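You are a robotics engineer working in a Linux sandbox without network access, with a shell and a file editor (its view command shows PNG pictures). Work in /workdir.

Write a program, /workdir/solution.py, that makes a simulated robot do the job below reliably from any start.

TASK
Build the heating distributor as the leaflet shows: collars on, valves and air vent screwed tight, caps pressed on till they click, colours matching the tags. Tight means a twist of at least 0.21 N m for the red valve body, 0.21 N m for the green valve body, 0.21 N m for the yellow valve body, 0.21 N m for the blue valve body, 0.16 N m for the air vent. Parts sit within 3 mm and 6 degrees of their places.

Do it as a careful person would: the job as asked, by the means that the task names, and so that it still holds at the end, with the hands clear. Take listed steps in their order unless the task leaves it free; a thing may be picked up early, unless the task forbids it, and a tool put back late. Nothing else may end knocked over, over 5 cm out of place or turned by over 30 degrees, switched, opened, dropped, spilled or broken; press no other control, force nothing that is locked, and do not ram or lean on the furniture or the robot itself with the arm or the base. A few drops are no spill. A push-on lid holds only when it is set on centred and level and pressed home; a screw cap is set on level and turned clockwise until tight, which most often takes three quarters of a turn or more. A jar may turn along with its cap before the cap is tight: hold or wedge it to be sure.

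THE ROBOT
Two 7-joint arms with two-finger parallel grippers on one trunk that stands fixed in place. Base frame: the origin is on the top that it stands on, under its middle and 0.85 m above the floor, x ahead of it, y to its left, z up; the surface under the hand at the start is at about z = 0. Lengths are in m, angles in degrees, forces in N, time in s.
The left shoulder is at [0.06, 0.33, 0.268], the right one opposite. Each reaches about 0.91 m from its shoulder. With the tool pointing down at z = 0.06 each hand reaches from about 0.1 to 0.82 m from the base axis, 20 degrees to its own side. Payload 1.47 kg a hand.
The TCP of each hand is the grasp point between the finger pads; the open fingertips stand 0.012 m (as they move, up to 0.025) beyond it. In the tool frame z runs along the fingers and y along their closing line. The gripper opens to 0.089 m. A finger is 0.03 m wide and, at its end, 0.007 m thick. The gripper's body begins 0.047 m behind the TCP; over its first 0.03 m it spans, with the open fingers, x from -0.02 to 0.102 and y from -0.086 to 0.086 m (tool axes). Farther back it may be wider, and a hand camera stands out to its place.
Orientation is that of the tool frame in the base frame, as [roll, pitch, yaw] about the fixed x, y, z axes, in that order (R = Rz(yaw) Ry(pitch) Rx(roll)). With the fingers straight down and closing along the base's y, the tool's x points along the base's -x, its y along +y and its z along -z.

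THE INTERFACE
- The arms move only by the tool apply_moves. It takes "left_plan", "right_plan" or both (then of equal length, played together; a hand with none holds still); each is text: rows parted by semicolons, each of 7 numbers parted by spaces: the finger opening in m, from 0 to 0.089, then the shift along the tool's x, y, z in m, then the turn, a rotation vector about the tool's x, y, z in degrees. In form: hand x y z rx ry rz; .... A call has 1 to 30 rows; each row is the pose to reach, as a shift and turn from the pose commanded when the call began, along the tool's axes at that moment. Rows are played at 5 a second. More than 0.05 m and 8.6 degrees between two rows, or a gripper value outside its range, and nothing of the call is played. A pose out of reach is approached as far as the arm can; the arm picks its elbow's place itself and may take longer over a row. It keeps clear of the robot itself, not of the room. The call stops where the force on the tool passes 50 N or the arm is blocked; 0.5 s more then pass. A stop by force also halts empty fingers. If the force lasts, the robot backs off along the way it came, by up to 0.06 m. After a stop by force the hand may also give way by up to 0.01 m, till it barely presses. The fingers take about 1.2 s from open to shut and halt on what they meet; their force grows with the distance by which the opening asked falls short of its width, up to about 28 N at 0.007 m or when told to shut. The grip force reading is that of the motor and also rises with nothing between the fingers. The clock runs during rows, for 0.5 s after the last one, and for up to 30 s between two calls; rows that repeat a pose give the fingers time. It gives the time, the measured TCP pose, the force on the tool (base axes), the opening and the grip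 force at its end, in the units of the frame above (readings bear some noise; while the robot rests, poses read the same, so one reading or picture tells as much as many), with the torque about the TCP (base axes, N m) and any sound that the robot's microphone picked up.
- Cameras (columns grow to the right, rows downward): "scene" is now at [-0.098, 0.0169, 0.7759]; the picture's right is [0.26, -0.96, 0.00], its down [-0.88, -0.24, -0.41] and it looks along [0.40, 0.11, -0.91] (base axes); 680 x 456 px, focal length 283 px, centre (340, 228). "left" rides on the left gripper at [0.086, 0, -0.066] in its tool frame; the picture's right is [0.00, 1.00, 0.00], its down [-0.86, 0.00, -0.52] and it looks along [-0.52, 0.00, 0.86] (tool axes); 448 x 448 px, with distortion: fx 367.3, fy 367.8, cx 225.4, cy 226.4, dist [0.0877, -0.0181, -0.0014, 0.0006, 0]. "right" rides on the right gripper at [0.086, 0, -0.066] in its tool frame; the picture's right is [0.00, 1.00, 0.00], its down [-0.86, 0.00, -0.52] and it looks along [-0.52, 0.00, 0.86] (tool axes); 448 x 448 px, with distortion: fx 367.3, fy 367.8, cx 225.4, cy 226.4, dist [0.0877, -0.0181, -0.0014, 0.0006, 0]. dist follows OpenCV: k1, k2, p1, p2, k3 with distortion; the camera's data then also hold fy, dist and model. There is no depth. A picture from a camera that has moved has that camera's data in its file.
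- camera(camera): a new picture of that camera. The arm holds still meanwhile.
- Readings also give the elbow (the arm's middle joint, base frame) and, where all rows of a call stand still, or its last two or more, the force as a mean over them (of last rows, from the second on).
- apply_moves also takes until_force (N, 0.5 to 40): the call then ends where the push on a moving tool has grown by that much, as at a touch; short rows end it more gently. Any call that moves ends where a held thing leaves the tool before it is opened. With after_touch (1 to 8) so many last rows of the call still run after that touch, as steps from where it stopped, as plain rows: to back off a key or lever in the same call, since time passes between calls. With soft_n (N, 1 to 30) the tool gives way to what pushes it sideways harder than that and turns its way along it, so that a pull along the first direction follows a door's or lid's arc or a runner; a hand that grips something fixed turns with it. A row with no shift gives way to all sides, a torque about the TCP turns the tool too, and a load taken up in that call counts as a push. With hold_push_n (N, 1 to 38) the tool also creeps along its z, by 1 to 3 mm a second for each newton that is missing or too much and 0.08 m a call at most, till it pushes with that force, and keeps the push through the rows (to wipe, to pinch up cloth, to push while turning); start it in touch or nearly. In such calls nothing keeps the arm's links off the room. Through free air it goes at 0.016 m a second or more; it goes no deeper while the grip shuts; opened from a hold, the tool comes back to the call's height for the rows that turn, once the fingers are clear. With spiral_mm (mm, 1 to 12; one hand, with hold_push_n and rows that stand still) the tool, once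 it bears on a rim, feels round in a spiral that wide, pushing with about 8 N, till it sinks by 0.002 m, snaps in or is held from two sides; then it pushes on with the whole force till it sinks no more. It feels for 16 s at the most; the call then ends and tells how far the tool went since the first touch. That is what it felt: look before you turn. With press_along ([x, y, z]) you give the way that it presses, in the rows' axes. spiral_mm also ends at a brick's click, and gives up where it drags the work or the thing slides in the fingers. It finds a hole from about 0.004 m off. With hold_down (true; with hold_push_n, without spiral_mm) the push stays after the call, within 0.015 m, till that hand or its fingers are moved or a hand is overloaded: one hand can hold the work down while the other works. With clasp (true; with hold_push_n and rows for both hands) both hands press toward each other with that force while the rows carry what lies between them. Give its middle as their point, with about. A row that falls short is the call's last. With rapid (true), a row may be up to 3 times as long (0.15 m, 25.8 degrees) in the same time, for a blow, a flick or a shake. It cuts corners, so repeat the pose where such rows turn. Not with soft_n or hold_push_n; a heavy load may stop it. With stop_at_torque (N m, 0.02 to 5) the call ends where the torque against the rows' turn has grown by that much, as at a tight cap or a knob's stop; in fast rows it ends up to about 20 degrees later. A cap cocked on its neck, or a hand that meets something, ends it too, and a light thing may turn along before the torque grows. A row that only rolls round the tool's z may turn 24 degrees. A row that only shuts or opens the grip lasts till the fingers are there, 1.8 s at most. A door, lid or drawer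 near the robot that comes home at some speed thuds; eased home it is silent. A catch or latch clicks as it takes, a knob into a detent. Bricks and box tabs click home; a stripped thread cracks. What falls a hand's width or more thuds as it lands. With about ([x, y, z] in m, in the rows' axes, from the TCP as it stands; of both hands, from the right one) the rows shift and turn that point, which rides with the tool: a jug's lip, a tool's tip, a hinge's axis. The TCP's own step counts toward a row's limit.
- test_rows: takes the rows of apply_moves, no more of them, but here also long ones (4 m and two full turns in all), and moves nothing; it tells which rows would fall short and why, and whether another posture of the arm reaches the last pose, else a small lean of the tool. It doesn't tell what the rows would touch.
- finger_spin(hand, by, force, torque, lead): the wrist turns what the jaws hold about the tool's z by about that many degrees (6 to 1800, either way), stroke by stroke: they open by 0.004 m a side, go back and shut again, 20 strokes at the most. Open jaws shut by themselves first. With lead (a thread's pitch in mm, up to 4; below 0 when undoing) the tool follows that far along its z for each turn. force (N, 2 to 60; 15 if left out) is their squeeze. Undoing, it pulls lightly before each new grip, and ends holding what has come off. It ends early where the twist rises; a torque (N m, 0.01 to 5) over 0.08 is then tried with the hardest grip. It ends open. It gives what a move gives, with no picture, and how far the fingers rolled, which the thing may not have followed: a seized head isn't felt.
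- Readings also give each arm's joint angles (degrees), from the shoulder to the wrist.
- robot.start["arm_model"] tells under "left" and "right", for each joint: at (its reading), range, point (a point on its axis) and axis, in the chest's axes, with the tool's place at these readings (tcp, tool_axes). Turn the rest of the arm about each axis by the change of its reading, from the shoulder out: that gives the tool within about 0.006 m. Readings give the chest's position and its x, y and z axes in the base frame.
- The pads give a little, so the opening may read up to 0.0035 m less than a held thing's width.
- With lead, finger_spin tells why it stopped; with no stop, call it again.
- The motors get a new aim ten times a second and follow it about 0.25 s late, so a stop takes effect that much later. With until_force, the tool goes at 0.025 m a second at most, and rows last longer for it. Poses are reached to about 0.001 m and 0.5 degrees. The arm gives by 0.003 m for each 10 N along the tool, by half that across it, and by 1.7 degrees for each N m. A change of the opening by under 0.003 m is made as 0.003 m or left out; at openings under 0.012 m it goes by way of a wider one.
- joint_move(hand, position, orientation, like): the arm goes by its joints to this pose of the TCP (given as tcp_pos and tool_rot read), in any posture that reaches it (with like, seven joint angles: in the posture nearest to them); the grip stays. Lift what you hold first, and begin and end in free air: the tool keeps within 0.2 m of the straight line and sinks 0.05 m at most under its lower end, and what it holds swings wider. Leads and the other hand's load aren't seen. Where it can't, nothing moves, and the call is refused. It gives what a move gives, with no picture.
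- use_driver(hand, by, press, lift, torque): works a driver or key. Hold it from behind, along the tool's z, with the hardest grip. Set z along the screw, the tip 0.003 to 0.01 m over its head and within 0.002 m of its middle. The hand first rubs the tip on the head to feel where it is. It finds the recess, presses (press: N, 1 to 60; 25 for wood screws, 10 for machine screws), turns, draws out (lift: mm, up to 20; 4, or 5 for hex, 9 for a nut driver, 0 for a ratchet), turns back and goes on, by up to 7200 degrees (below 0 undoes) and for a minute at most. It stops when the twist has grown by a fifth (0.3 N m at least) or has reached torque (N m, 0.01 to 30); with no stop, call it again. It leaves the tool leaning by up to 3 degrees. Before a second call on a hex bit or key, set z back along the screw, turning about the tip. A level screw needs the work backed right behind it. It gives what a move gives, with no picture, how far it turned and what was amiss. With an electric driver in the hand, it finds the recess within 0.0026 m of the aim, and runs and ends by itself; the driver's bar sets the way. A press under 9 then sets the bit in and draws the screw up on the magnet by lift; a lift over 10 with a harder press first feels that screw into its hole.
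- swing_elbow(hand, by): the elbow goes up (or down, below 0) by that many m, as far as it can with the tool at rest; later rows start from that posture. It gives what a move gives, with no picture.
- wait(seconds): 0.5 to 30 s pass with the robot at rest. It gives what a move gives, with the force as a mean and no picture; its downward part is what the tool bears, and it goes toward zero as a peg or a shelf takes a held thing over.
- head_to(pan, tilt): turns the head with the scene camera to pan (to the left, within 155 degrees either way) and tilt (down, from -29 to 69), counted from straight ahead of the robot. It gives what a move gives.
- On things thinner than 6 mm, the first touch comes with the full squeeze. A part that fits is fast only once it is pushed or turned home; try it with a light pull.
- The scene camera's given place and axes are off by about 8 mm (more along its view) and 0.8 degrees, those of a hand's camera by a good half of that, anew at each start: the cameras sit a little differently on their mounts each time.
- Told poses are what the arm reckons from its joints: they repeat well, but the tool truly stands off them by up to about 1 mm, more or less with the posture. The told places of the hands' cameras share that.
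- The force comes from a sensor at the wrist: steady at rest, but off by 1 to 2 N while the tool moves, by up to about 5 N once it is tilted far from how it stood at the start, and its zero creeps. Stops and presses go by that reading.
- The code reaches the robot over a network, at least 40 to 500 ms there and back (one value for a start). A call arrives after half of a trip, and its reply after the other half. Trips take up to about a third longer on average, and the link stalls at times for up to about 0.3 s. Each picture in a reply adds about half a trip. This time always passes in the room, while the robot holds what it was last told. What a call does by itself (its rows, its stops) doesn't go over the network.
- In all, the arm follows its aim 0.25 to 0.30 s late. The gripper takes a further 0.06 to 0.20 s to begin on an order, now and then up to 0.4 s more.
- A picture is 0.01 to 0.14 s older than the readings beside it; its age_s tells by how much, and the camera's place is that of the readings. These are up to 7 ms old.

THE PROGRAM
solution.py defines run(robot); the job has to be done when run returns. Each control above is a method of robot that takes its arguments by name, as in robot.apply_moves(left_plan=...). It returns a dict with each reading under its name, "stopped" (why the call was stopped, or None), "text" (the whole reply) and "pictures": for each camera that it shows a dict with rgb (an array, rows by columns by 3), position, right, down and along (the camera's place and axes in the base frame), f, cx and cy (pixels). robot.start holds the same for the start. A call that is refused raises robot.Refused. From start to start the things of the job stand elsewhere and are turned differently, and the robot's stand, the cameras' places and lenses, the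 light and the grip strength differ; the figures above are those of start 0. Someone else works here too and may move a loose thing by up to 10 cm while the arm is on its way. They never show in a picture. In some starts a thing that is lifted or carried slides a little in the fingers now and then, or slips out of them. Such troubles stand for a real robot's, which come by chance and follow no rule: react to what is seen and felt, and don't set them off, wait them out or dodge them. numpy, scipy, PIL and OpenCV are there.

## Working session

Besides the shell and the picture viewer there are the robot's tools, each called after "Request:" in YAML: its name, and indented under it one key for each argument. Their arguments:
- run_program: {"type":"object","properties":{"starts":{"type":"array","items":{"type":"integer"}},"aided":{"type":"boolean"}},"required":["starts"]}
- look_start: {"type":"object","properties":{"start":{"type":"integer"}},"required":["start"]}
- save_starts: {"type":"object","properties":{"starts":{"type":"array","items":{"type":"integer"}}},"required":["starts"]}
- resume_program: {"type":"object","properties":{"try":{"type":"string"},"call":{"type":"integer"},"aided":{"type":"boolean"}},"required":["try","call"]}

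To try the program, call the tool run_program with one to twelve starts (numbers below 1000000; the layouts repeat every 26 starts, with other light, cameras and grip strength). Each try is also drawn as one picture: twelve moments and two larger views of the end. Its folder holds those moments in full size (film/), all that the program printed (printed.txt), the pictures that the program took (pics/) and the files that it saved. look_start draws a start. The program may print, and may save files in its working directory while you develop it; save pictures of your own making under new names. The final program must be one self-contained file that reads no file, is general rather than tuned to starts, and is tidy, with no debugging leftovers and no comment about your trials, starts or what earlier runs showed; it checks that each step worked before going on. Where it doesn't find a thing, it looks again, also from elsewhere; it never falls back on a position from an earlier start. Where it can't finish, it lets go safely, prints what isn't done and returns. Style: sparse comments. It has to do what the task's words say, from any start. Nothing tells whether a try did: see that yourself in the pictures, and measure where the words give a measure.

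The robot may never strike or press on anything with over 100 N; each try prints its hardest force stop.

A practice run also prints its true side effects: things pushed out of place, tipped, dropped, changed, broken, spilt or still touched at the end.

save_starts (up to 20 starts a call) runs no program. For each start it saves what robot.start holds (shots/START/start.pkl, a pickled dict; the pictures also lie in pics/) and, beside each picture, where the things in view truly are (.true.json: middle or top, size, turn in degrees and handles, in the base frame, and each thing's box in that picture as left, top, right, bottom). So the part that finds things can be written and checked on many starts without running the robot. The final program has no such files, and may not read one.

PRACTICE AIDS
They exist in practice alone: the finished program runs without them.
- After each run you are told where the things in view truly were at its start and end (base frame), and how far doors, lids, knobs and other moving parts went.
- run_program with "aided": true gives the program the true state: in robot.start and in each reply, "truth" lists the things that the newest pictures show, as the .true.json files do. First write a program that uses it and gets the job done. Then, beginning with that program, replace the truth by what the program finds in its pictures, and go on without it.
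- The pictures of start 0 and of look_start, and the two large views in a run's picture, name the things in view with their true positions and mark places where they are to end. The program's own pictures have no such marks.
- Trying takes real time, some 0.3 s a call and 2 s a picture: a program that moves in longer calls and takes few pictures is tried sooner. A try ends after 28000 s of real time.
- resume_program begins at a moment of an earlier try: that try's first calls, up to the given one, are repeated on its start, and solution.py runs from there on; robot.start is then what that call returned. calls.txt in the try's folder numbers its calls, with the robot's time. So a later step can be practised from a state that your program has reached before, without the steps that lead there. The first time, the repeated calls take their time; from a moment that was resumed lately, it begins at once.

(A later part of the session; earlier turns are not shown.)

Request:
run_program:
  starts: [43,44,45,47,48,49,50,90]

```text
start 43: the program ran to its end; ended at 1292 s after 638 calls; force stops 0; side effects: none; picture: runs/032_start43/film.png
truly, at the start (base frame, m): distributor bar middle [0.232, 0.116, 0.044], turned -3.0 degrees; seal collar middle [0.273, 0.412, 0.009], turned 79.0 degrees; seal collar middle [0.279, 0.356, 0.009], turned 168.0 degrees; seal collar middle [0.23, 0.464, 0.009], turned 179.0 degrees; seal collar middle [0.218, 0.324, 0.009], turned 35.0 degrees; red valve body middle [0.329, 0.414, 0.028], turned -91.0 degrees; red valve cap middle [0.324, -0.216, 0.017], turned -25.0 degrees; green valve body middle [0.318, 0.535, 0.018], turned 9.0 degrees; green valve cap middle [0.294, -0.324, 0.017], turned -59.0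 degrees; yellow valve body middle [0.359, 0.33, 0.018], turned -20.0 degrees; yellow valve cap middle [0.215, -0.18, 0.017], turned -15.0 degrees; blue valve body middle [0.326, 0.457, 0.018], turned 87.0 degrees; blue valve cap middle [0.313, -0.16, 0.017], turned 49.0 degrees; air vent middle [0.323, -0.277, 0.019], turned 169.0 degrees; canister lever middle [0.429, -0.013, 0.062], turned to 0.0 degrees (shut 0.0, open 45.0); noodle pot middle [0.58, 0.115, 0.151], turned -90.0 degrees
truly, at the end (base frame, m): distributor bar middle [0.236, 0.115, 0.044], turned -3.0 degrees; seal collar middle [0.257, 0.113, 0.071], turned 45.0 degrees; seal collar middle [0.199, 0.117, 0.071], turned 164.0 degrees; seal collar middle [0.141, 0.12, 0.071], turned -169.0 degrees; seal collar middle [0.315, 0.111, 0.071], turned -11.0 degrees; red valve body middle [0.141, 0.12, 0.099], turned -143.0 degrees; red valve cap middle [0.141, 0.12, 0.123], turned -24.0 degrees; green valve body middle [0.199, 0.117, 0.099], turned 10.0 degrees; green valve cap middle [0.199, 0.117, 0.123], turned -3.0 degrees; yellow valve body middle [0.257, 0.114, 0.099], turned 69.0 degrees; yellow valve cap middle [0.257, 0.114, 0.123], turned -77.0 degrees; blue valve body middle [0.315, 0.111, 0.099], turned 85.0 degrees; blue valve cap middle [0.315, 0.111, 0.123], turned 75.0 degrees; air vent middle [0.367, 0.108, 0.094], turned 170.0 degrees; leaflet middle [0.296, -0.632, 0.133], turned -90.0 degrees; rice cooker cancel button middle [0.49, 0.501, 0.075], slid to -0.0 (shut 0.0, open 0.003)
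truly, parts that move: canister lever turns from 0 (shut) to 45 (open) degrees: 0 at the start, 0 to 0 on the way, 0 at the end; rice cooker cancel button slides from 0 (shut) to 3 (open) mm: -0 at the start, -0 to -0 on the way, -0 at the end; camping stove knob turns from 0 (shut) to 150 (open) degrees: 0 at the start, 0 to 0 on the way, 0 at the end; rice cooker cook button slides from 0 (shut) to 3 (open) mm: -0 at the start, -0 to -0 on the way, -0 at the end; lid lock handle turns from 0 (shut) to 90 (open) degrees: 0 at the start, 0 to 0 on the way, 0 at the end; kitchen scale tare button slides from 0 (shut) to 2 (open) mm: -0 at the start, -0 to -0 on the way, -0 at the end; canister cover turns from 0 (shut) to 88 (open) degrees: -0 at the start, -0 to -0 on the way, -0 at the end
no clear way for the right arm; trying again
The distributor is built.

start 44: the program ran to its end; ended at 1257 s after 627 calls; force stops 0; side effects: none; picture: runs/032_start44/film.png
truly, at the start (base frame, m): distributor bar middle [0.258, 0.04, 0.044], turned -33.0 degrees; seal collar middle [0.266, 0.511, 0.009], turned -102.0 degrees; seal collar middle [0.309, 0.32, 0.009], turned -129.0 degrees; seal collar middle [0.226, 0.393, 0.009], turned 174.0 degrees; seal collar middle [0.235, 0.318, 0.009], turned 83.0 degrees; red valve body middle [0.336, 0.371, 0.028], turned -90.0 degrees; red valve cap middle [0.27, -0.324, 0.017], turned 4.0 degrees; green valve body middle [0.352, 0.489, 0.018], turned 29.0 degrees; green valve cap middle [0.216, -0.356, 0.017], turned 167.0 degrees; yellow valve body middle [0.366, 0.307, 0.018], turned -95.0 degrees; yellow valve cap middle [0.323, -0.358, 0.017], turned 101.0 degrees; blue valve body middle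 [0.322, 0.425, 0.018], turned -105.0 degrees; blue valve cap middle [0.311, -0.21, 0.017], turned 128.0 degrees; air vent middle [0.215, -0.209, 0.019], turned -48.0 degrees; canister lever middle [0.429, -0.063, 0.062], turned to 0.0 degrees (shut 0.0, open 45.0); camping stove knob middle [0.435, -0.12, 0.05], turned to 0.0 degrees (shut 0.0, open 150.0)
truly, at the end (base frame, m): distributor bar middle [0.26, 0.041, 0.044], turned -33.0 degrees; seal collar middle [0.277, 0.029, 0.071], turned -136.0 degrees; seal collar middle [0.18, 0.092, 0.071], turned 108.0 degrees; seal collar middle [0.229, 0.061, 0.071], turned 50.0 degrees; red valve body middle [0.18, 0.092, 0.099], turned -139.0 degrees; red valve cap middle [0.18, 0.092, 0.123], turned 17.0 degrees; green valve body middle [0.229, 0.061, 0.099], turned 69.0 degrees; green valve cap middle [0.229, 0.061, 0.123], turned 75.0 degrees; yellow valve body middle [0.277, 0.029, 0.099], turned 53.0 degrees; yellow valve cap middle [0.277, 0.029, 0.123], turned 159.0 degrees; blue valve body middle [0.326, -0.002, 0.099], turned -153.0 degrees; blue valve cap middle [0.326, -0.002, 0.123], turned 154.0 degrees; air vent middle [0.37, -0.03, 0.094], turned -22.0 degrees; leaflet middle [0.235, -0.685, 0.133], turned -89.0 degrees; rice cooker cancel button middle [0.49, 0.451, 0.075], slid to -0.0 (shut 0.0, open 0.003); noodle block middle [0.52, -0.53, 0.041], turned -80.0 degrees
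truly, parts that move: canister lever turns from 0 (shut) to 45 (open) degrees: 0 at the start, 0 to 0 on the way, 0 at the end; camping stove knob turns from 0 (shut) to 150 (open) degrees: 0 at the start, 0 to 0 on the way, 0 at the end; rice cooker cancel button slides from 0 (shut) to 3 (open) mm: -0 at the start, -0 to -0 on the way, -0 at the end; rice cooker cook button slides from 0 (shut) to 3 (open) mm: -0 at the start, -0 to -0 on the way, -0 at the end; rice cooker lid turns from 0 (shut) to 92 (open) degrees: -0 at the start, -0 to -0 on the way, -0 at the end; kitchen scale tare button slides from 0 (shut) to 2 (open) mm: -0 at the start, -0 to -0 on the way, -0 at the end; canister cover turns from 0 (shut) to 88 (open) degrees: -0 at the start, -0 to -0 on the way, -0 at the end
The distributor is built.

start 45: the program ran to its end; ended at 1332 s after 639 calls; force stops 0; side effects: none; picture: runs/032_start45/film.png
truly, at the start (base frame, m): distributor bar middle [0.211, 0.107, 0.044], turned -177.0 degrees; seal collar middle [0.258, 0.607, 0.009], turned -56.0 degrees; seal collar middle [0.269, 0.528, 0.009], turned 127.0 degrees; seal collar middle [0.214, 0.495, 0.009], turned -155.0 degrees; red valve body middle [0.356, 0.46, 0.018], turned 37.0 degrees; red valve cap middle [0.227, -0.257, 0.017], turned 73.0 degrees; green valve body middle [0.273, 0.466, 0.018], turned 169.0 degrees; green valve cap middle [0.308, -0.232, 0.017], turned 14.0 degrees; yellow valve body middle [0.348, 0.386, 0.018], turned -81.0 degrees; yellow valve cap middle [0.227, -0.117, 0.017], turned 139.0 degrees; blue valve body middle [0.317, 0.606, 0.018], turned 143.0 degrees; blue valve cap middle [0.337, -0.097, 0.017], turned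 -152.0 degrees; air vent middle [0.208, -0.171, 0.019], turned -24.0 degrees; canister lever middle [0.429, 0.037, 0.062], turned to 0.0 degrees (shut 0.0, open 45.0); camping stove knob middle [0.435, -0.02, 0.05], turned to 0.0 degrees (shut 0.0, open 150.0); noodle pot middle [0.58, 0.165, 0.151], turned -90.0 degrees
truly, at the end (base frame, m): distributor bar middle [0.21, 0.106, 0.044], turned -176.0 degrees; seal collar middle [0.189, 0.104, 0.071], turned -152.0 degrees; seal collar middle [0.131, 0.101, 0.071], turned -126.0 degrees; red valve body middle [0.305, 0.112, 0.099], turned 49.0 degrees; red valve cap middle [0.305, 0.112, 0.123], turned -28.0 degrees; green valve body middle [0.247, 0.109, 0.099], turned 29.0 degrees; green valve cap middle [0.247, 0.109, 0.123], turned 33.0 degrees; yellow valve body middle [0.189, 0.105, 0.099], turned -128.0 degrees; yellow valve cap middle [0.189, 0.105, 0.123], turned -25.0 degrees; blue valve body middle [0.131, 0.102, 0.099], turned 42.0 degrees; blue valve cap middle [0.131, 0.102, 0.123], turned -149.0 degrees; air vent middle [0.079, 0.098, 0.094], turned 146.0 degrees; leaflet middle [0.296, -0.582, 0.133], turned -90.0 degrees; rice cooker cancel button middle [0.49, 0.551, 0.075], slid to -0.0 (shut 0.0, open 0.003); rice cooker cook button middle [0.49, 0.479, 0.075], slid to -0.0 (shut 0.0, open 0.003); small grey tray middle [0.281, 0.509, 0.006], turned -87.0 degrees
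truly, parts that move: canister lever turns from 0 (shut) to 45 (open) degrees: 0 at the start, 0 to 0 on the way, 0 at the end; camping stove knob turns from 0 (shut) to 150 (open) degrees: 0 at the start, 0 to 0 on the way, 0 at the end; rice cooker cancel button slides from 0 (shut) to 3 (open) mm: -0 at the start, -0 to -0 on the way, -0 at the end; rice cooker cook button slides from 0 (shut) to 3 (open) mm: -0 at the start, -0 to -0 on the way, -0 at the end; kitchen scale tare button slides from 0 (shut) to 2 (open) mm: -0 at the start, -0 to -0 on the way, -0 at the end; lid lock handle turns from 0 (shut) to 90 (open) degrees: 0 at the start, 0 to 0 on the way, 0 at the end; rice cooker lid turns from 0 (shut) to 92 (open) degrees: -0 at the start, -0 to -0 on the way, -0 at the end; canister cover turns from 0 (shut) to 88 (open) degrees: -0 at the start, -0 to -0 on the way, -0 at the end
the yellow valve was not gripped; trying again
The distributor is built.

start 47: the program ran to its end; ended at 1185 s after 631 calls; force stops 0; side effects: none; picture: runs/032_start47/film.png
truly, at the start (base frame, m): distributor bar middle [0.277, -0.036, 0.044], turned 73.0 degrees; seal collar middle [0.223, 0.429, 0.009], turned -159.0 degrees; seal collar middle [0.262, 0.306, 0.009], turned 40.0 degrees; seal collar middle [0.214, 0.253, 0.009], turned -91.0 degrees; seal collar middle [0.267, 0.178, 0.009], turned -103.0 degrees; red valve body middle [0.322, 0.271, 0.028], turned -89.0 degrees; red valve cap middle [0.321, -0.372, 0.017], turned 175.0 degrees; green valve body middle [0.335, 0.4, 0.018], turned 0.0 degrees; green valve cap middle [0.259, -0.466, 0.017], turned -83.0 degrees; yellow valve body middle [0.323, 0.204, 0.028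], turned -89.0 degrees; yellow valve cap middle [0.256, -0.405, 0.017], turned 153.0 degrees; blue valve body middle [0.341, 0.346, 0.018], turned 169.0 degrees; blue valve cap middle [0.312, -0.277, 0.017], turned 78.0 degrees; air vent middle [0.326, -0.45, 0.019], turned 158.0 degrees; canister lever middle [0.429, -0.163, 0.062], turned to 0.0 degrees (shut 0.0, open 45.0); camping stove knob middle [0.435, -0.22, 0.05], turned to 0.0 degrees (shut 0.0, open 150.0)
truly, at the end (base frame, m): distributor bar middle [0.279, -0.035, 0.044], turned 72.0 degrees; seal collar middle [0.286, -0.016, 0.071], turned -115.0 degrees; seal collar middle [0.304, 0.04, 0.071], turned -171.0 degrees; red valve body middle [0.25, -0.126, 0.099], turned -154.0 degrees; red valve cap middle [0.25, -0.126, 0.123], turned -174.0 degrees; green valve body middle [0.267, -0.07, 0.099], turned -154.0 degrees; green valve cap middle [0.267, -0.07, 0.123], turned -24.0 degrees; yellow valve body middle [0.285, -0.015, 0.099], turned -110.0 degrees; yellow valve cap middle [0.285, -0.015, 0.123], turned -165.0 degrees; blue valve body middle [0.303, 0.04, 0.099], turned 53.0 degrees; blue valve cap middle [0.303, 0.04, 0.123], turned 75.0 degrees; air vent middle [0.319, 0.09, 0.094], turned 67.0 degrees; leaflet middle [0.252, -0.788, 0.133], turned -89.0 degrees; noodle block middle [0.52, -0.63, 0.041], turned -80.0 degrees; noodle bowl middle [0.52, -0.63, 0.038], turned -161.0 degrees; small blue tray middle [0.284, -0.402, 0.006], turned -92.0 degrees
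truly, parts that move: canister lever turns from 0 (shut) to 45 (open) degrees: 0 at the start, 0 to 0 on the way, 0 at the end; camping stove knob turns from 0 (shut) to 150 (open) degrees: 0 at the start, 0 to 0 on the way, 0 at the end; kitchen scale tare button slides from 0 (shut) to 2 (open) mm: -0 at the start, -0 to -0 on the way, -0 at the end; rice cooker cook button slides from 0 (shut) to 3 (open) mm: -0 at the start, -0 to -0 on the way, -0 at the end; rice cooker cancel button slides from 0 (shut) to 3 (open) mm: -0 at the start, -0 to -0 on the way, -0 at the end; lid lock handle turns from 0 (shut) to 90 (open) degrees: 0 at the start, 0 to 0 on the way, 0 at the end; rice cooker lid turns from 0 (shut) to 92 (open) degrees: -0 at the start, -0 to -0 on the way, -0 at the end; canister cover turns from 0 (shut) to 88 (open) degrees: -0 at the start, -0 to -0 on the way, -0 at the end
there is no room for the fingers at the collar; trying again
there is no room for the fingers at the collar; trying again
the collar was not gripped; trying again
the collar is not where it was; trying again
The distributor is built.

start 48: the program ran to its end; ended at 942 s after 478 calls; force stops 0; side effects: none; picture: runs/032_start48/film.png
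truly, at the start (base frame, m): distributor bar middle [0.251, 0.062, 0.044], turned -34.0 degrees; seal collar middle [0.214, 0.435, 0.009], turned -65.0 degrees; seal collar middle [0.28, 0.412, 0.009], turned -116.0 degrees; seal collar middle [0.218, 0.352, 0.009], turned 159.0 degrees; seal collar middle [0.285, 0.265, 0.009], turned -81.0 degrees; red valve body middle [0.329, 0.36, 0.028], turned -86.0 degrees; red valve cap middle [0.316, -0.263, 0.017], turned -115.0 degrees; green valve body middle [0.318, 0.476, 0.018], turned -21.0 degrees; green valve cap middle [0.314, -0.205, 0.017], turned 13.0 degrees; yellow valve body middle [0.334, 0.293, 0.028], turned -86.0 degrees; yellow valve cap middle [0.255, -0.313, 0.017], turned -180.0 degrees; blue valve body middle [0.355, 0.426, 0.018], turned 23.0 degrees; blue valve cap middle [0.308, -0.373, 0.017], turned -127.0 degrees; air vent middle [0.226, -0.369, 0.019], turned 16.0 degrees; canister lever middle [0.429, -0.063, 0.062], turned to 0.0 degrees (shut 0.0, open 45.0); camping stove knob middle [0.435, -0.12, 0.05], turned to 0.0 degrees (shut 0.0, open 150.0)
truly, at the end (base frame, m): distributor bar middle [0.252, 0.062, 0.044], turned -34.0 degrees; seal collar middle [0.222, 0.083, 0.071], turned 67.0 degrees; seal collar middle [0.27, 0.049, 0.071], turned 173.0 degrees; seal collar middle [0.318, 0.016, 0.071], turned -25.0 degrees; red valve body middle [0.174, 0.115, 0.099], turned -139.0 degrees; red valve cap middle [0.316, -0.263, 0.017], turned -115.0 degrees; green valve body middle [0.222, 0.083, 0.099], turned 54.0 degrees; green valve cap middle [0.314, -0.205, 0.017], turned 13.0 degrees; yellow valve body middle [0.269, 0.05, 0.099], turned -115.0 degrees; yellow valve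 cap middle [0.22, -0.061, 0.013], turned 141.0 degrees; blue valve body middle [0.317, 0.017, 0.099], turned 40.0 degrees; blue valve cap middle [0.308, -0.373, 0.017], turned -127.0 degrees; air vent middle [0.231, -0.37, 0.019], turned -11.0 degrees; leaflet middle [0.264, -0.669, 0.133], turned -90.0 degrees; rice cooker cancel button middle [0.49, 0.451, 0.075], slid to -0.0 (shut 0.0, open 0.003); noodle block middle [0.52, -0.53, 0.041], turned -80.0 degrees
truly, parts that move: canister lever turns from 0 (shut) to 45 (open) degrees: 0 at the start, 0 to 0 on the way, 0 at the end; camping stove knob turns from 0 (shut) to 150 (open) degrees: 0 at the start, 0 to 0 on the way, 0 at the end; lid lock handle turns from 0 (shut) to 90 (open) degrees: 0 at the start, 0 to 0 on the way, 0 at the end; rice cooker cancel button slides from 0 (shut) to 3 (open) mm: -0 at the start, -0 to -0 on the way, -0 at the end; kitchen scale tare button slides from 0 (shut) to 2 (open) mm: -0 at the start, -0 to -0 on the way, -0 at the end; rice cooker cook button slides from 0 (shut) to 3 (open) mm: -0 at the start, -0 to -0 on the way, -0 at the end
the collar was not gripped; trying again
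the collar is not where it was; trying again
the fingers can't get at the air vent; trying again
the fingers can't get at the air vent; trying again
the fingers can't get at the air vent; trying again
the fingers can't get at the air vent; trying again
the fingers can't get at the air vent; trying again
the fingers can't get at the air vent; trying again
the fingers can't get at the air vent; trying again
the fingers can't get at the air vent; trying again
Not done: air vent, red cap, green cap, yellow cap, blue cap

start 49: the program ran to its end; ended at 1477 s after 662 calls; force stops 0; side effects: none; picture: runs/032_start49/film.png
truly, at the start (base frame, m): distributor bar middle [0.242, -0.016, 0.044], turned -19.0 degrees; seal collar middle [0.26, 0.405, 0.009], turned -59.0 degrees; seal collar middle [0.251, 0.319, 0.009], turned -89.0 degrees; seal collar middle [0.253, 0.269, 0.009], turned -75.0 degrees; seal collar middle [0.225, 0.199, 0.009], turned -56.0 degrees; red valve body middle [0.341, 0.265, 0.018], turned -19.0 degrees; red valve cap middle [0.25, -0.399, 0.017], turned -134.0 degrees; green valve body middle [0.298, 0.168, 0.018], turned 169.0 degrees; green valve cap middle [0.28, -0.513, 0.017], turned 40.0 degrees; yellow valve body middle [0.347, 0.167, 0.018], turned -87.0 degrees; yellow valve cap middle [0.243, -0.28, 0.017], turned 25.0 degrees; blue valve body middle [0.312, 0.353, 0.018], turned 109.0 degrees; blue valve cap middle [0.213, -0.459, 0.017], turned -152.0 degrees; air vent middle [0.313, -0.41, 0.019], turned -175.0 degrees; noodle pot middle [0.58, -0.035, 0.151], turned -90.0 degrees; camping stove knob middle [0.435, -0.22, 0.05], turned to 0.0 degrees (shut 0.0, open 150.0)
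truly, at the end (base frame, m): distributor bar middle [0.242, -0.016, 0.044], turned -19.0 degrees; seal collar middle [0.261, -0.024, 0.071], turned 11.0 degrees; seal collar middle [0.317, -0.043, 0.071], turned 105.0 degrees; red valve body middle [0.152, 0.015, 0.099], turned 143.0 degrees; red valve cap middle [0.152, 0.015, 0.123], turned -109.0 degrees; green valve body middle [0.207, -0.004, 0.099], turned -110.0 degrees; green valve cap middle [0.207, -0.004, 0.123], turned 6.0 degrees; yellow valve body middle [0.262, -0.023, 0.099], turned 8.0 degrees; yellow valve cap middle [0.262, -0.023, 0.123], turned 36.0 degrees; blue valve body middle [0.317, -0.042, 0.099], turned 6.0 degrees; blue valve cap middle [0.317, -0.042, 0.123], turned -172.0 degrees; air vent middle [0.366, -0.059, 0.094], turned -143.0 degrees; leaflet middle [0.296, -0.782, 0.133], turned -90.0 degrees; noodle block middle [0.52, -0.63, 0.041], turned -80.0 degrees; noodle bowl middle [0.52, -0.63, 0.038], turned -161.0 degrees; kitchen scale tare button middle [0.454, -0.44, 0.019], slid to -0.0 (shut 0.0, open 0.002)
truly, parts that move: camping stove knob turns from 0 (shut) to 150 (open) degrees: 0 at the start, 0 to 0 on the way, 0 at the end; canister lever turns from 0 (shut) to 45 (open) degrees: 0 at the start, 0 to 0 on the way, 0 at the end; kitchen scale tare button slides from 0 (shut) to 2 (open) mm: -0 at the start, -0 to -0 on the way, -0 at the end; rice cooker cook button slides from 0 (shut) to 3 (open) mm: -0 at the start, -0 to -0 on the way, -0 at the end; rice cooker cancel button slides from 0 (shut) to 3 (open) mm: -0 at the start, -0 to -0 on the way, -0 at the end; lid lock handle turns from 0 (shut) to 90 (open) degrees: 0 at the start, 0 to 0 on the way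, 0 at the end; rice cooker lid turns from 0 (shut) to 92 (open) degrees: -0 at the start, -0 to -0 on the way, -0 at the end; canister cover turns from 0 (shut) to 88 (open) degrees: -0 at the start, -0 to -0 on the way, -0 at the end
The distributor is built.

start 50: the program ran to its end; ended at 1486 s after 681 calls; force stops 0; side effects: none; picture: runs/032_start50/film.png
truly, at the start (base frame, m): distributor bar middle [0.267, 0.044, 0.044], turned 131.0 degrees; seal collar middle [0.237, 0.532, 0.009], turned -59.0 degrees; seal collar middle [0.224, 0.428, 0.009], turned 133.0 degrees; seal collar middle [0.238, 0.373, 0.009], turned -95.0 degrees; seal collar middle [0.232, 0.306, 0.009], turned -95.0 degrees; red valve body middle [0.317, 0.366, 0.028], turned -95.0 degrees; red valve cap middle [0.292, -0.328, 0.017], turned 138.0 degrees; green valve body middle [0.297, 0.516, 0.018], turned 175.0 degrees; green valve cap middle [0.286, -0.219, 0.017], turned 24.0 degrees; yellow valve body middle [0.341, 0.273, 0.018], turned -76.0 degrees; yellow valve cap middle [0.207, -0.187, 0.017], turned 73.0 degrees; blue valve body middle [0.34, 0.475, 0.018], turned 0.0 degrees; blue valve cap middle [0.236, -0.359, 0.017], turned -146.0 degrees; air vent middle [0.239, -0.256, 0.019], turned -43.0 degrees; canister lever middle [0.429, -0.063, 0.062], turned to 0.0 degrees (shut 0.0, open 45.0); camping stove knob middle [0.435, -0.12, 0.05], turned to 0.0 degrees (shut 0.0, open 150.0)
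truly, at the end (base frame, m): distributor bar middle [0.266, 0.047, 0.044], turned 131.0 degrees; seal collar middle [0.214, 0.106, 0.071], turned -18.0 degrees; seal collar middle [0.252, 0.063, 0.071], turned 86.0 degrees; red valve body middle [0.328, -0.025, 0.099], turned 159.0 degrees; red valve cap middle [0.328, -0.025, 0.123], turned 179.0 degrees; green valve body middle [0.29, 0.019, 0.099], turned 80.0 degrees; green valve cap middle [0.29, 0.019, 0.123], turned 20.0 degrees; yellow valve body middle [0.252, 0.063, 0.099], turned -120.0 degrees; yellow valve cap middle [0.252, 0.063, 0.123], turned 39.0 degrees; blue valve body middle [0.214, 0.106, 0.099], turned -50.0 degrees; blue valve cap middle [0.214, 0.106, 0.123], turned 150.0 degrees; air vent middle [0.179, 0.146, 0.094], turned -164.0 degrees; leaflet middle [0.255, -0.681, 0.133], turned -95.0 degrees; rice cooker cancel button middle [0.49, 0.451, 0.075], slid to -0.0 (shut 0.0, open 0.003); noodle block middle [0.52, -0.53, 0.041], turned -80.0 degrees; noodle bowl middle [0.52, -0.53, 0.038], turned -161.0 degrees
truly, parts that move: canister lever turns from 0 (shut) to 45 (open) degrees: 0 at the start, 0 to 0 on the way, 0 at the end; camping stove knob turns from 0 (shut) to 150 (open) degrees: 0 at the start, 0 to 0 on the way, 0 at the end; rice cooker cancel button slides from 0 (shut) to 3 (open) mm: -0 at the start, -0 to -0 on the way, -0 at the end; rice cooker cook button slides from 0 (shut) to 3 (open) mm: -0 at the start, -0 to -0 on the way, -0 at the end; lid lock handle turns from 0 (shut) to 90 (open) degrees: 0 at the start, 0 to 0 on the way, 0 at the end; kitchen scale tare button slides from 0 (shut) to 2 (open) mm: -0 at the start, -0 to -0 on the way, -0 at the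 end; canister cover turns from 0 (shut) to 88 (open) degrees: -0 at the start, -0 to -0 on the way, -0 at the end
the yellow valve was not gripped; trying again
the green valve slipped out of the fingers; trying again
the blue valve slipped out of the fingers; trying again
the yellow valve was not gripped; trying again
the left hand was stopped as it rose; trying again
The distributor is built.

start 90: the program ran to its end; ended at 443 s after 189 calls; force stops 0; side effects: none; picture: runs/032_start90/film.png
truly, at the start (base frame, m): distributor bar middle [0.271, 0.075, 0.044], turned -1.0 degrees; seal collar middle [0.381, 0.51, 0.01], turned 2.0 degrees; seal collar middle [0.227, 0.517, 0.009], turned -164.0 degrees; seal collar middle [0.234, 0.296, 0.009], turned -114.0 degrees; red valve body middle [0.361, 0.447, 0.018], turned 31.0 degrees; red valve cap middle [0.318, -0.309, 0.017], turned 133.0 degrees; green valve body middle [0.309, 0.497, 0.018], turned -133.0 degrees; green valve cap middle [0.256, -0.394, 0.017], turned 90.0 degrees; yellow valve body middle [0.286, 0.352, 0.018], turned -135.0 degrees; yellow valve cap middle [0.204, -0.28, 0.017], turned -77.0 degrees; blue valve cap middle [0.256, -0.193, 0.017], turned -132.0 degrees; air vent middle [0.213, -0.337, 0.019], turned 123.0 degrees; canister lever middle [0.429, -0.063, 0.062], turned to 0.0 degrees (shut 0.0, open 45.0); camping stove knob middle [0.435, -0.12, 0.05], turned to 0.0 degrees (shut 0.0, open 150.0); noodle pot middle [0.58, 0.065, 0.151], turned -90.0 degrees; canister cover middle [0.598, -0.12, 0.083], turned to -0.0 degrees (shut 0.0, open 88.0)
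truly, at the end (base frame, m): distributor bar middle [0.271, 0.075, 0.044], turned -1.0 degrees; seal collar middle [0.381, 0.51, 0.01], turned 3.0 degrees; seal collar middle [0.235, 0.075, 0.071], turned 172.0 degrees; seal collar middle [0.177, 0.075, 0.071], turned -165.0 degrees; seal collar middle [0.293, 0.074, 0.071], turned -153.0 degrees; red valve body middle [0.362, 0.447, 0.018], turned 32.0 degrees; red valve cap middle [0.318, -0.309, 0.017], turned 133.0 degrees; green valve body middle [0.31, 0.496, 0.018], turned -133.0 degrees; green valve cap middle [0.256, -0.394, 0.017], turned 90.0 degrees; yellow valve body middle [0.287, 0.351, 0.018], turned -135.0 degrees; yellow valve cap middle [0.204, -0.28, 0.017], turned -77.0 degrees; blue valve body middle [0.272, 0.43, 0.018], turned -118.0 degrees; blue valve cap middle [0.256, -0.193, 0.017], turned -132.0 degrees; air vent middle [0.213, -0.337, 0.019], turned 123.0 degrees; leaflet middle [0.296, -0.682, 0.133], turned -90.0 degrees; rice cooker cancel button middle [0.49, 0.451, 0.075], slid to -0.0 (shut 0.0, open 0.003)
truly, parts that move: canister lever turns from 0 (shut) to 45 (open) degrees: 0 at the start, 0 to 0 on the way, 0 at the end; camping stove knob turns from 0 (shut) to 150 (open) degrees: 0 at the start, 0 to 0 on the way, 0 at the end; canister cover turns from 0 (shut) to 88 (open) degrees: -0 at the start, -0 to -0 on the way, -0 at the end; rice cooker cancel button slides from 0 (shut) to 3 (open) mm: -0 at the start, -0 to -0 on the way, -0 at the end; kitchen scale tare button slides from 0 (shut) to 2 (open) mm: -0 at the start, -0 to -0 on the way, -0 at the end; rice cooker cook button slides from 0 (shut) to 3 (open) mm: -0 at the start, -0 to -0 on the way, -0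 at the end; lid lock handle turns from 0 (shut) to 90 (open) degrees: 0 at the start, 0 to 0 on the way, 0 at the end; rice cooker lid turns from 0 (shut) to 92 (open) degrees: -0 at the start, -0 to -0 on the way, -0 at the end
the collar is caught on something; trying again
a collar is jammed on something and can't be lifted by itself
Not done: collar, red valve, green valve, yellow valve, blue valve, air vent, red cap, green cap, yellow cap, blue cap
```

```bash
cd /workdir && ls runs/032_start48 && ls runs/032_start48/pics | tail -30 && grep -n "" runs/032_start48/log.txt | tail -60 | cut -c1-260
```

```text
calls.txt
film
film.png
log.txt
meta.pkl
pics
printed.txt
raw.txt
solution.py
380_left.json
380_left.png
394_left.json
394_left.png
410_left.json
410_left.png
418_left.json
418_left.png
473_left.json
473_left.png
479_right.json
479_right.png
497_right.json
497_right.png
501_right.json
501_right.png
506_right.json
506_right.png
509_right.json
509_right.png
511_right.json
511_right.png
513_right.json
513_right.png
516_right.json
516_right.png
520_right.json
520_right.png
526_right.json
526_right.png
123:      down 0.2
124:t 698.0 call 348 [2, 2, 2, 2, 2, 2, 2, 0, 0, 0, 0, 0, 0]
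125:   hover blue valve [(0.39, [0.3, -0.1, -0.2])]
126:   grasp l l blue valve [0.2953 0.4632 0.0179] [0.41 0.91 0.  ] toll 0 room 7.0 open 0.0463 tilt 35 True
127:   lift 1.2
128:   put 90 left at [0.32  0.338 0.028] tool z [-0.06 -0.81 -0.58] cost 38
129:      down 0.6
130:t 734.8 call 361 [2, 2, 2, 2, 2, 2, 2, 0, 0, 0, 0, 0, 0]
131:   hover blue valve [(0.7, [1.0, -0.1, -0.7])]
132:   grasp l l blue valve [0.321  0.3386 0.0275] [0. 0. 1.] toll 0 room 7.0 open 0.041 tilt 0 False
133:   lift 1.1
134:   held blue valve [(0.75, [0.0, -0.1, -0.0, -0.1, 0.6]), (0.75, [0.1, -0.1, -0.1, -0.2, 0.7])] 
135:   bar [0.7  0.38 0.41] moved [ 0.3 -0.3]
136:   set_on blue valve x 0.079 aim [0. 0.] at [-0.8  0.2 81.4] touched True stud [0.3185 0.0167 0.    ]
137:   stroke 30 of 30 stopped False T [-0.09  0.05  0.04] F [-1.1  2.1  3.5] z 0.1258 total 30
138:   stroke 280 of 280 stopped False T [-0.13  0.    0.02] F [-1.8  3.4  1.7] z 0.1262 total 310
139:   stroke 280 of 280 stopped False T [0.05 0.06 0.02] F [1.6 2.4 0.2] z 0.1246 total 590
140:   stroke 280 of 280 stopped False T [-0.1  -0.02  0.02] F [-2.1  3.7  1.6] z 0.1229 total 870
141:   stroke 213 of 280 stopped True T [-0.08  0.08 -0.03] F [-0.2  0.3  1.3] z 0.1211 total 1083
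142:      twists [0.08, 0.14, 0.15, 0.15, 0.09, 0.09, 0.05, 0.02, -0.03, -0.05, -0.09, -0.16, -0.17, 0.1, 0.29, 0.35] w 0.0281
143:   bar [0.72 0.48 0.43] moved [-0.1  0.3]
144:   inspect blue valve edge 0.71 paint 0.02 dz 0.2
145:t 832.1 call 425 [2, 2, 2, 2, 2, 2, 2, 2, 0, 0, 0, 0, 0]
146:   hover yellow cap [(0.29, [-0.4, 0.4, 0.0])]
147:   grasp r r yellow cap [ 0.2564 -0.313   0.0165] [0. 0. 1.] toll 30 room 7.0 open 0.0437 tilt 12 False
148:   lift 0.2
149:   put 0 right at [ 0.22  -0.062  0.012] tool z [-0.2  -0.   -0.98] cost 14
150:      down -0.2
151:t 876.4 call 443 [2, 2, 2, 2, 2, 2, 2, 2, 0, 0, 0, 0, 0]
152:TROUBLE the fingers can't get at the air vent call 446
153:t 881.0 call 446 [2, 2, 2, 2, 2, 2, 2, 2, 0, 0, 0, 0, 0]
154:   search [ 0.26 -0.31  0.  ] [('air vent', [0.232, -0.37, 0.019], [-0.2, -1.0, 0.0], 0.7)] call 448
155:t 884.5 call 448 [2, 2, 2, 2, 2, 2, 2, 2, 0, 0, 0, 0, 0]
156:TROUBLE the fingers can't get at the air vent call 450
157:t 890.8 call 450 [2, 2, 2, 2, 2, 2, 2, 2, 0, 0, 0, 0, 0]
158:   search [ 0.26 -0.31  0.  ] [('air vent', [0.233, -0.37, 0.019], [-0.2, -1.0, 0.0], 0.66)] call 452
159:t 892.7 call 452 [2, 2, 2, 2, 2, 2, 2, 2, 0, 0, 0, 0, 0]
160:TROUBLE the fingers can't get at the air vent call 454
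161:t 897.4 call 454 [2, 2, 2, 2, 2, 2, 2, 2, 0, 0, 0, 0, 0]
162:   search [ 0.26 -0.31  0.  ] [('air vent', [0.233, -0.369, 0.019], [-0.2, -1.0, 0.0], 0.56)] call 456
163:t 902.7 call 456 [2, 2, 2, 2, 2, 2, 2, 2, 0, 0, 0, 0, 0]
164:TROUBLE the fingers can't get at the air vent call 457
165:t 905.5 call 457 [2, 2, 2, 2, 2, 2, 2, 2, 0, 0, 0, 0, 0]
166:   search [ 0.26 -0.31  0.  ] [('air vent', [0.233, -0.369, 0.019], [-0.2, -1.0, 0.0], -0.01)] call 459
167:   search [ 0.27 -0.24  0.  ] [] call 461
168:   search [ 0.27 -0.42  0.  ] [('air vent', [0.234, -0.369, 0.019], [-0.2, -1.0, 0.0], 0.58)] call 463
169:t 913.0 call 463 [2, 2, 2, 2, 2, 2, 2, 2, 0, 0, 0, 0, 0]
170:TROUBLE the fingers can't get at the air vent call 464
171:t 916.1 call 464 [2, 2, 2, 2, 2, 2, 2, 2, 0, 0, 0, 0, 0]
172:   search [ 0.26 -0.31  0.  ] [('air vent', [0.232, -0.369, 0.019], [-0.2, -1.0, 0.0], 0.69)] call 466
173:t 918.5 call 466 [2, 2, 2, 2, 2, 2, 2, 2, 0, 0, 0, 0, 0]
174:TROUBLE the fingers can't get at the air vent call 467
175:t 921.9 call 467 [2, 2, 2, 2, 2, 2, 2, 2, 0, 0, 0, 0, 0]
176:   search [ 0.26 -0.31  0.  ] [('air vent', [0.232, -0.369, 0.019], [-0.2, -1.0, 0.0], 0.72)] call 470
177:t 925.5 call 470 [2, 2, 2, 2, 2, 2, 2, 2, 0, 0, 0, 0, 0]
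178:TROUBLE the fingers can't get at the air vent call 473
179:t 930.4 call 473 [2, 2, 2, 2, 2, 2, 2, 2, 0, 0, 0, 0, 0]
180:   search [ 0.26 -0.31  0.  ] [('air vent', [0.232, -0.37, 0.019], [-0.2, -1.0, 0.0], 0.67)] call 476
181:t 937.5 call 476 [2, 2, 2, 2, 2, 2, 2, 2, 0, 0, 0, 0, 0]
182:TROUBLE the fingers can't get at the air vent call 478
```

```bash
cd /workdir && cat src/g_bench.py
```

```text
# ---------------------------------------------------------------- what is known of the bench

# Keep-out zones of the workplace: the things along the back, the wall, the camera's pole and the shelves overhead.
ROOM = [box((0.425, -2, 0), (1, 2, 0.035)), box((0.48, -2, 0), (1, 2, 0.27)), box((0.6, -2, 0), (1, 2, 1)),
        cylinder(0.06, 0, 0.85, Pose((-0.02, 0, 0))), box((0, 0.3, 0.69), (1, 2, 1)), box((0.38, -2, 0.87), (1, 2, 1))]
# Low things stand here in places only; where there is no other way, the hand feels its way in.
FRINGE = [box((0.42, -2, 0), (1, 2, 0.072)), box((0.442, -2, 0), (1, 2, 0.108))]
LEAFLET_Z, CLEAR_Z, HOVER_Z, CARRY_Z = 0.275, 0.138, 0.175, 0.195
EMPTY, SET_ON, DONE = range(3)


class Seat:
    """A place on the bar, with the heights of the part's foot: entering, set on and home."""

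    def __init__(self, kind, x, entry, start, home):
        self.kind, self.x, self.entry, self.start, self.home = kind, x, entry, start, home
        self.state, self.z, self.misses = EMPTY, start, 0

    @property
    def pose(self):
        return Pose((self.x, 0, self.z))


def leaflet_seats(tags):
    return [*(Seat(COLLAR, x, STUD_Z, BOSS_Z, BOSS_Z) for x in STUD_X),
            *(Seat(VALVES[tag], x, STUD_Z, 0.082, 0.076) for x, tag in zip(STUD_X, tags)),
            Seat(VENT, VENT_X, VENT_STUD_Z, 0.072, 0.0653),
            *(Seat(CAPS[tag], x, 0.123, 0.113, 0.1105) for x, tag in zip(STUD_X, tags))]


def read_tags(bar, views):
    """The tags' colours from the inlet on, and the lead of that reading over the next best."""
    patch = np.array([(x, y, 0) for x in np.linspace(-0.016, 0.016, 9) for y in np.linspace(-0.009, 0.009, 7)])
    votes, weights = np.zeros((4, 4)), np.full(4, 0.1)
    for view, (i, x) in product(views, enumerate(STUD_X)):
        tag = bar @ tag_pose(x)
        facing, uv = unit(view.pose.p - tag.p) @ tag.axis, view.project(tag(patch))
        if facing > 0.3 and view.shows(uv).all():
            votes[i] += [facing * sample(view.paints[colour], uv).mean() for colour in COLOURS]
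            weights[i] += facing
    ranked = sorted((sum(votes[i, c] / weights[i] for i, c in enumerate(order)), order) for order in permutations(range(4)))
    return [COLOURS[c] for c in ranked[-1][1]], ranked[-1][0] - ranked[-2][0]


class Bench:
    def __init__(self):
        self.bar, self.tags = None, COLOURS
        self.trays, self.parts, self.seats = [], [], []

    @property
    def shape(self):
        """The bar with what is on it; the flats of what is screwed on may face anywhere."""
        prisms = bar_prisms(self.tags)
        for seat in self.seats:
            if seat.state != EMPTY:
                prisms += seat.kind.prisms(seat.pose)
        return Shape(prisms)

    @property
    def leaflet(self):
        """The leaflet leans back beyond the tray on the right."""
        edge = min(tray(TRAY.points)[:, 1].min() for tray in self.trays) - 0.008
        return box((0, edge - 0.47, 0), (0.2, edge, 0.36), Pose((0.15, 0, 0), turn(Y, 36)))

    @property
    def aloft(self):
        """What the arms keep clear of on their way."""
        if not self.trays:
            return ROOM + [box((0.14, -2, 0), (1, 2, LEAFLET_Z))]
        return ROOM + [self.leaflet, box((0, -2, 0), (1, 2, CLEAR_Z))]

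    def solids(self, *without, fringe=True):
        solids = ROOM + [self.leaflet] + FRINGE * fringe
        solids += [box(low - (0.001, 0.001, 0), high + (0.001, 0.001, 0), tray) for tray in self.trays for low, high in tray_rims()]
        solids += [box((-0.156, -0.031, 0), (0.156, 0.049, 0.053), self.bar), box((-0.156, -0.018, 0), (0.156, 0.018, BOSS_Z), self.bar)]
        solids += [box((x - 0.011, -0.065, 0), (x + 0.011, 0.065, 0.003), self.bar) for x in FEET_X]
        solids += [cylinder(0.009, BOSS_Z, STUD_Z, self.bar @ Pose((x, 0, 0))) for x in (*STUD_X, VENT_X) if x not in without]
        mounted = [Part(s.kind, self.bar @ s.pose) for s in self.seats if s.state != EMPTY and s.x not in without]
        return solids + [solid for part in self.parts + mounted if part not in without for solid in part.solids()]

    def floor(self, point):
        return TRAY_FLOOR if any((np.abs(tray.inverse(point)[:2]) < TRAY_HALF).all() for tray in self.trays) else 0.0

    def wanted(self, kind):
        return sum(seat.kind is kind and seat.state == EMPTY for seat in self.seats)

    def missing(self, kind):
        return max(self.wanted(kind) - sum(part.kind is kind and part.merit > 0.05 for part in self.parts), 0)

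    def follow_bar(self, view):
        """Brings the bar's place up to date; tells whether it was found about where it stood."""
        shape, fits = self.shape, []
        for shift in (0, -0.058, 0.058):
            pose = fit_flat(shape, [view], self.bar @ Pose((shift, 0, 0)), (9, 6, 4, 2.5, 1.5, 1))
            fits.append((agreement(shape, view, pose) - 0.04 * bool(shift), pose))
        quality, pose = max(fits, key=lambda entry: entry[0])
        print("   bar", np.round([f[0] for f in fits], 2), "moved", (1000 * self.bar.inverse(pose.p)[:2]).round(1), file=LOG)  #dbg
        if quality > 0.45:
            self.bar = pose
        return quality > 0.45

    def inspect(self, view, seat):
        """The seat's state as this view shows it."""
        kind, fits = seat.kind, []
        shape = kind.shape if kind is not COLLAR else Shape(kind.shape.prisms, kind.shape.solid + [rod("brass", 0.018, 0, 0.022)])
        for roll in (0, 30) if kind.pitch else (0,):
            def place(x):
                return self.bar @ Pose((seat.x + x[0], x[1], seat.z + x[2]), turn(Z, roll + x[3]))

            x = fit(shape, [view], lambda x: [view.pose.inverse @ place(x)], (0.0005, 0.0005, 0.003, 15 if kind.pitch else 0.1), (6, 4, 2.5, 1.5, 1))
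            fits.append((agreement(shape, view, place(x)), seat.z + x[2] - seat.home))
        quality, height = max(fits)
        # The boss under a collar has a collar's outline, so there the paint decides.
        facing = bearing(self.bar.inverse(view.pose.p) - seat.pose.p)
        wall = [(seat.pose @ Pose(R=turn(Z, facing + a)))((0.015, 0, z)) for a in range(-50, 51, 20) for z in (0.003, 0.005, 0.007)]
        there = sample(view.paints["black"], view.project(self.bar(wall))).mean() > 0.22 if kind is COLLAR else quality > 0.48
        print("   inspect", kind.name, "edge", round(quality, 2), "paint", round(sample(view.paints["black"], view.project(self.bar(wall))).mean(), 2), "dz", round(height * 1e3, 1), file=LOG)  #dbg
        return EMPTY if not there else SET_ON if height > 0.003 else DONE

    def follow_trays(self, views):
        """Only views that between them show a tray's whole rim are used, as shadows mislead otherwise."""
        for i, tray in enumerate(self.trays):
            shown = [view.shows(view.project(tray(TRAY.points))) for view in views]
            if np.any(shown, 0).mean() > 0.85:
                near = [view for view, rim in zip(views, shown) if rim.mean() > 0.3]
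                pose = fit_flat(TRAY, near, tray, (4, 2.5, 1.5, 1), (0.004, 0.004, 1))
                found = [(np.mean([agreement(TRAY, view, pose) for view in near]), pose)]
                for quality, pose in found if found[0][0] > 0.5 else find_trays(near):
                    if quality > 0.5 and flat_distance(pose.p, tray.p) < 0.12:
                        self.trays[i] = pose
                        break

    def note(self, view):
        """Brings the loose parts up to date, and returns those that this view shows."""
        kinds = list(dict.fromkeys(seat.kind for seat in self.seats if seat.state == EMPTY))
        covered = [self.bar(prism.corners) for prism in self.shape.solid if prism.corners[:, 2].max() > 0.005]
        seen = [part for part in find_parts(view, kinds, self.floor, covered, self.parts)
                if clearance(part.balls(0)[None], [self.leaflet])[0] > 0]
        for part in seen:
            part.merit += 0.5 * (0.4 - np.linalg.norm(part.middle - view.pose.p)) - 0.15 * (not view.mount.measured)
        for part in self.parts:
            around = part.middle + 0.03 * vec(X, -X, Y, -Y)
            if view.shows(view.project(around)).all() and not any(part.overlaps(s) and s.kind is part.kind for s in seen):
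                part.merit -= 0.3
        for part in seen:
            rivals = [old for old in self.parts if old.overlaps(part)]
            for old in rivals:
                if old.kind is part.kind:
                    part.failed, part.handled, part.snags = old.failed, old.handled, old.snags
            if all(old.merit < part.merit + 0.2 for old in rivals):
                self.parts = [old for old in self.parts if old not in rivals] + [part]
        kept = []
        for part in sorted(self.parts, key=lambda part: -part.merit):
            if part.merit > (-0.2 if sum(k.kind is part.kind for k in kept) < self.wanted(part.kind) else 0.2):
                kept.append(part)
        self.parts = kept
        return seen

    def forget(self, part):
        self.parts = [old for old in self.parts if not old.overlaps(part)]

    def free_spots(self):
        ends = [tray(TRAY.points)[:, 1] for tray in self.trays]
        grid = vec(*((x, y, 0.01, 0.034) for x in np.arange(0.17, 0.37, 0.025) for y in np.arange(np.min(ends), np.max(ends), 0.025)))
        gap = clearance(grid[:, None], self.solids())
        return [(vec(x, y, self.floor(vec(x, y, 0))), g) for (x, y, _, _), g in zip(grid, gap) if g > 0]


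# ---------------------------------------------------------------- grasps

Grasp = namedtuple("Grasp", "pose width toll flips opening room", defaults=(None, None))


def pinch(point, lowest, width, heading, tilt):
    """The tool's pose with its pads on the point and their lowest corner at this height."""
    R = tool_axes(heading, tilt)
    depth = (point[2] - lowest - 0.015 * abs(R[2, 0])) / -R[2, 2]
    return Pose(point + R[:, 2] * (depth - fingertip(width)), R)


def grasps(part):
    """The ways to take a part, each with a toll for what makes it second best."""
    kind, axis, middle = part.kind, part.pose.axis, part.middle
    if abs(axis[2]) > 0.7:
        foot = middle - kind.height / 2 * Z
        point, lowest = foot + (kind.hold + min(0.008, kind.height / 2)) * Z, foot[2] + kind.hold
        leans = [(0, 0, 0), (12, 0, 30), (-12, 0, 30)] + [(0, shift, 2500 * abs(shift)) for shift in (-0.008, -0.004, 0.004, 0.008)]
        leans += [] if kind is COLLAR else [(24, 0, 40), (-24, 0, 40)]
        for heading, (tilt, shift, toll) in product(range(0, 360, 10), leans):
            toll += 100 * (axis[2] < 0 or bool(toll and kind.pitch))
            yield Grasp(pinch(point, lowest, kind.girth, heading, tilt) @ Pose(shift * X), kind.girth, toll, False)
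        for heading in range(0, 360, 10) if axis[2] < 0 else ():
            yield Grasp(pinch(middle, foot[2] + 0.002, kind.girth, heading, -35), kind.girth, 0, True)
        # A collar that is hemmed in is taken by its wall, with a finger's corner in the bore.
        for heading, side in product(range(0, 360, 15), (-1, 1)) if kind is COLLAR else ():
            R = tool_axes(heading, 40)
            yield Grasp(Pose(foot + 0.0035 * Z - R @ (-0.0143, side * 0.0116, fingertip(0)), R), 0.007, 130, False)
        return
    floor = middle[2] - kind.width / 2
    for lowest, shift in product((0.002, 0.0095), (0, -0.006, 0.006, 0.012)):
        along = 0.47 * kind.height + shift
        point, toll = part.pose(along * Z), 1500 * abs(shift) + 3000 * (lowest - 0.002)
        width = 0.0323 if kind.sort == "valve" else kind.girth
        # Once the part is tipped up, the hand has to stay off the table.
        for tilt in (-35, -29, -23):
            if 470 * along - tilt > 39:
                yield Grasp(pinch(point, floor + lowest, width, bearing(-axis), tilt), width, toll + (35 + tilt), True)
        for way, tilt in product((axis, -axis), (0, 15, -15) if lowest < 0.005 else (0,)):
            yield Grasp(pinch(point, floor + lowest, width, bearing(way), tilt), width, toll + 110 + abs(tilt), False)
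    for lowest, side in product((0.002, 0.0095), (-90, 90)):
        yield Grasp(pinch(middle, floor + lowest, kind.height, bearing(axis) + side, 0), kind.height, 170 + 3000 * lowest, False)


def next_grasp(part, heading):
    """The grasp that brings a part on: from straight above if it stands, else one that can tip it up."""
    kind, axis, middle = part.kind, part.pose.axis, part.middle
    if axis[2] > 0.7:
        return pinch(middle, middle[2] - kind.height / 2 + kind.hold, kind.girth, heading, 0)
    if axis[2] < -0.7:
        return pinch(middle, middle[2] - kind.height / 2 + 0.002, kind.girth, heading, -35)
    return pinch(middle, middle[2] - kind.width / 2 + 0.002, kind.girth, bearing(-axis), -29 if kind.pitch else -35)


def approaches(poses, middles, aloft):
    """The paths to these grasps, each beginning with a look from straight above the part if there is room."""
    above = [Pose((*middle[:2], HOVER_Z), tool_axes(heading_of(pose))) for pose, middle in zip(poses, middles)]
    return [[hover if room > 0.002 else backed(pose, HOVER_Z), backed(pose, HOVER_Z), pose]
            for pose, hover, room in zip(poses, above, hand_room(above, 0.045, aloft) if poses else ())]


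def clear_grasps(part, solids, least, like=None):
    """The grasps that leave the hand this much room, each with the best opening to come in with."""
    options = [grasp for grasp in grasps(part) if like is None or turn_between(grasp.pose, like) < 35]
    found = []
    for width in {grasp.width for grasp in options}:
        alike = [grasp for grasp in options if grasp.width == width]
        ends = [grasp.pose for grasp in alike]
        entries = [pose + -back * pose.axis for pose in ends for back in (0, 0.012, 0.03, 0.07)]
        plays = vec(0.002, 0.0035, 0.005, 0.007)
        room = vec(*(hand_room(entries, width + 2 * play, solids).reshape(len(alike), -1).min(1) for play in plays))
        room = np.minimum(room, hand_room(ends, width, solids))
        for grasp, gaps in zip(alike, room.T):
            best = np.argmax(np.minimum(gaps, plays) + 0.01 * plays)
            margin = min(gaps[best], plays[best])
            if margin > least:
                toll = grasp.toll + 4000 * (0.007 - margin) + 20000 * max(0.003 - margin, 0)
                toll += 45 * sum(abs(grasp.pose.R[:, 1] @ failed.R[:, 1]) > 0.94 for failed in part.failed)
                found.append(grasp._replace(toll=toll, opening=width + 2 * plays[best], room=margin))
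    return sorted(found, key=lambda grasp: grasp.toll)
```

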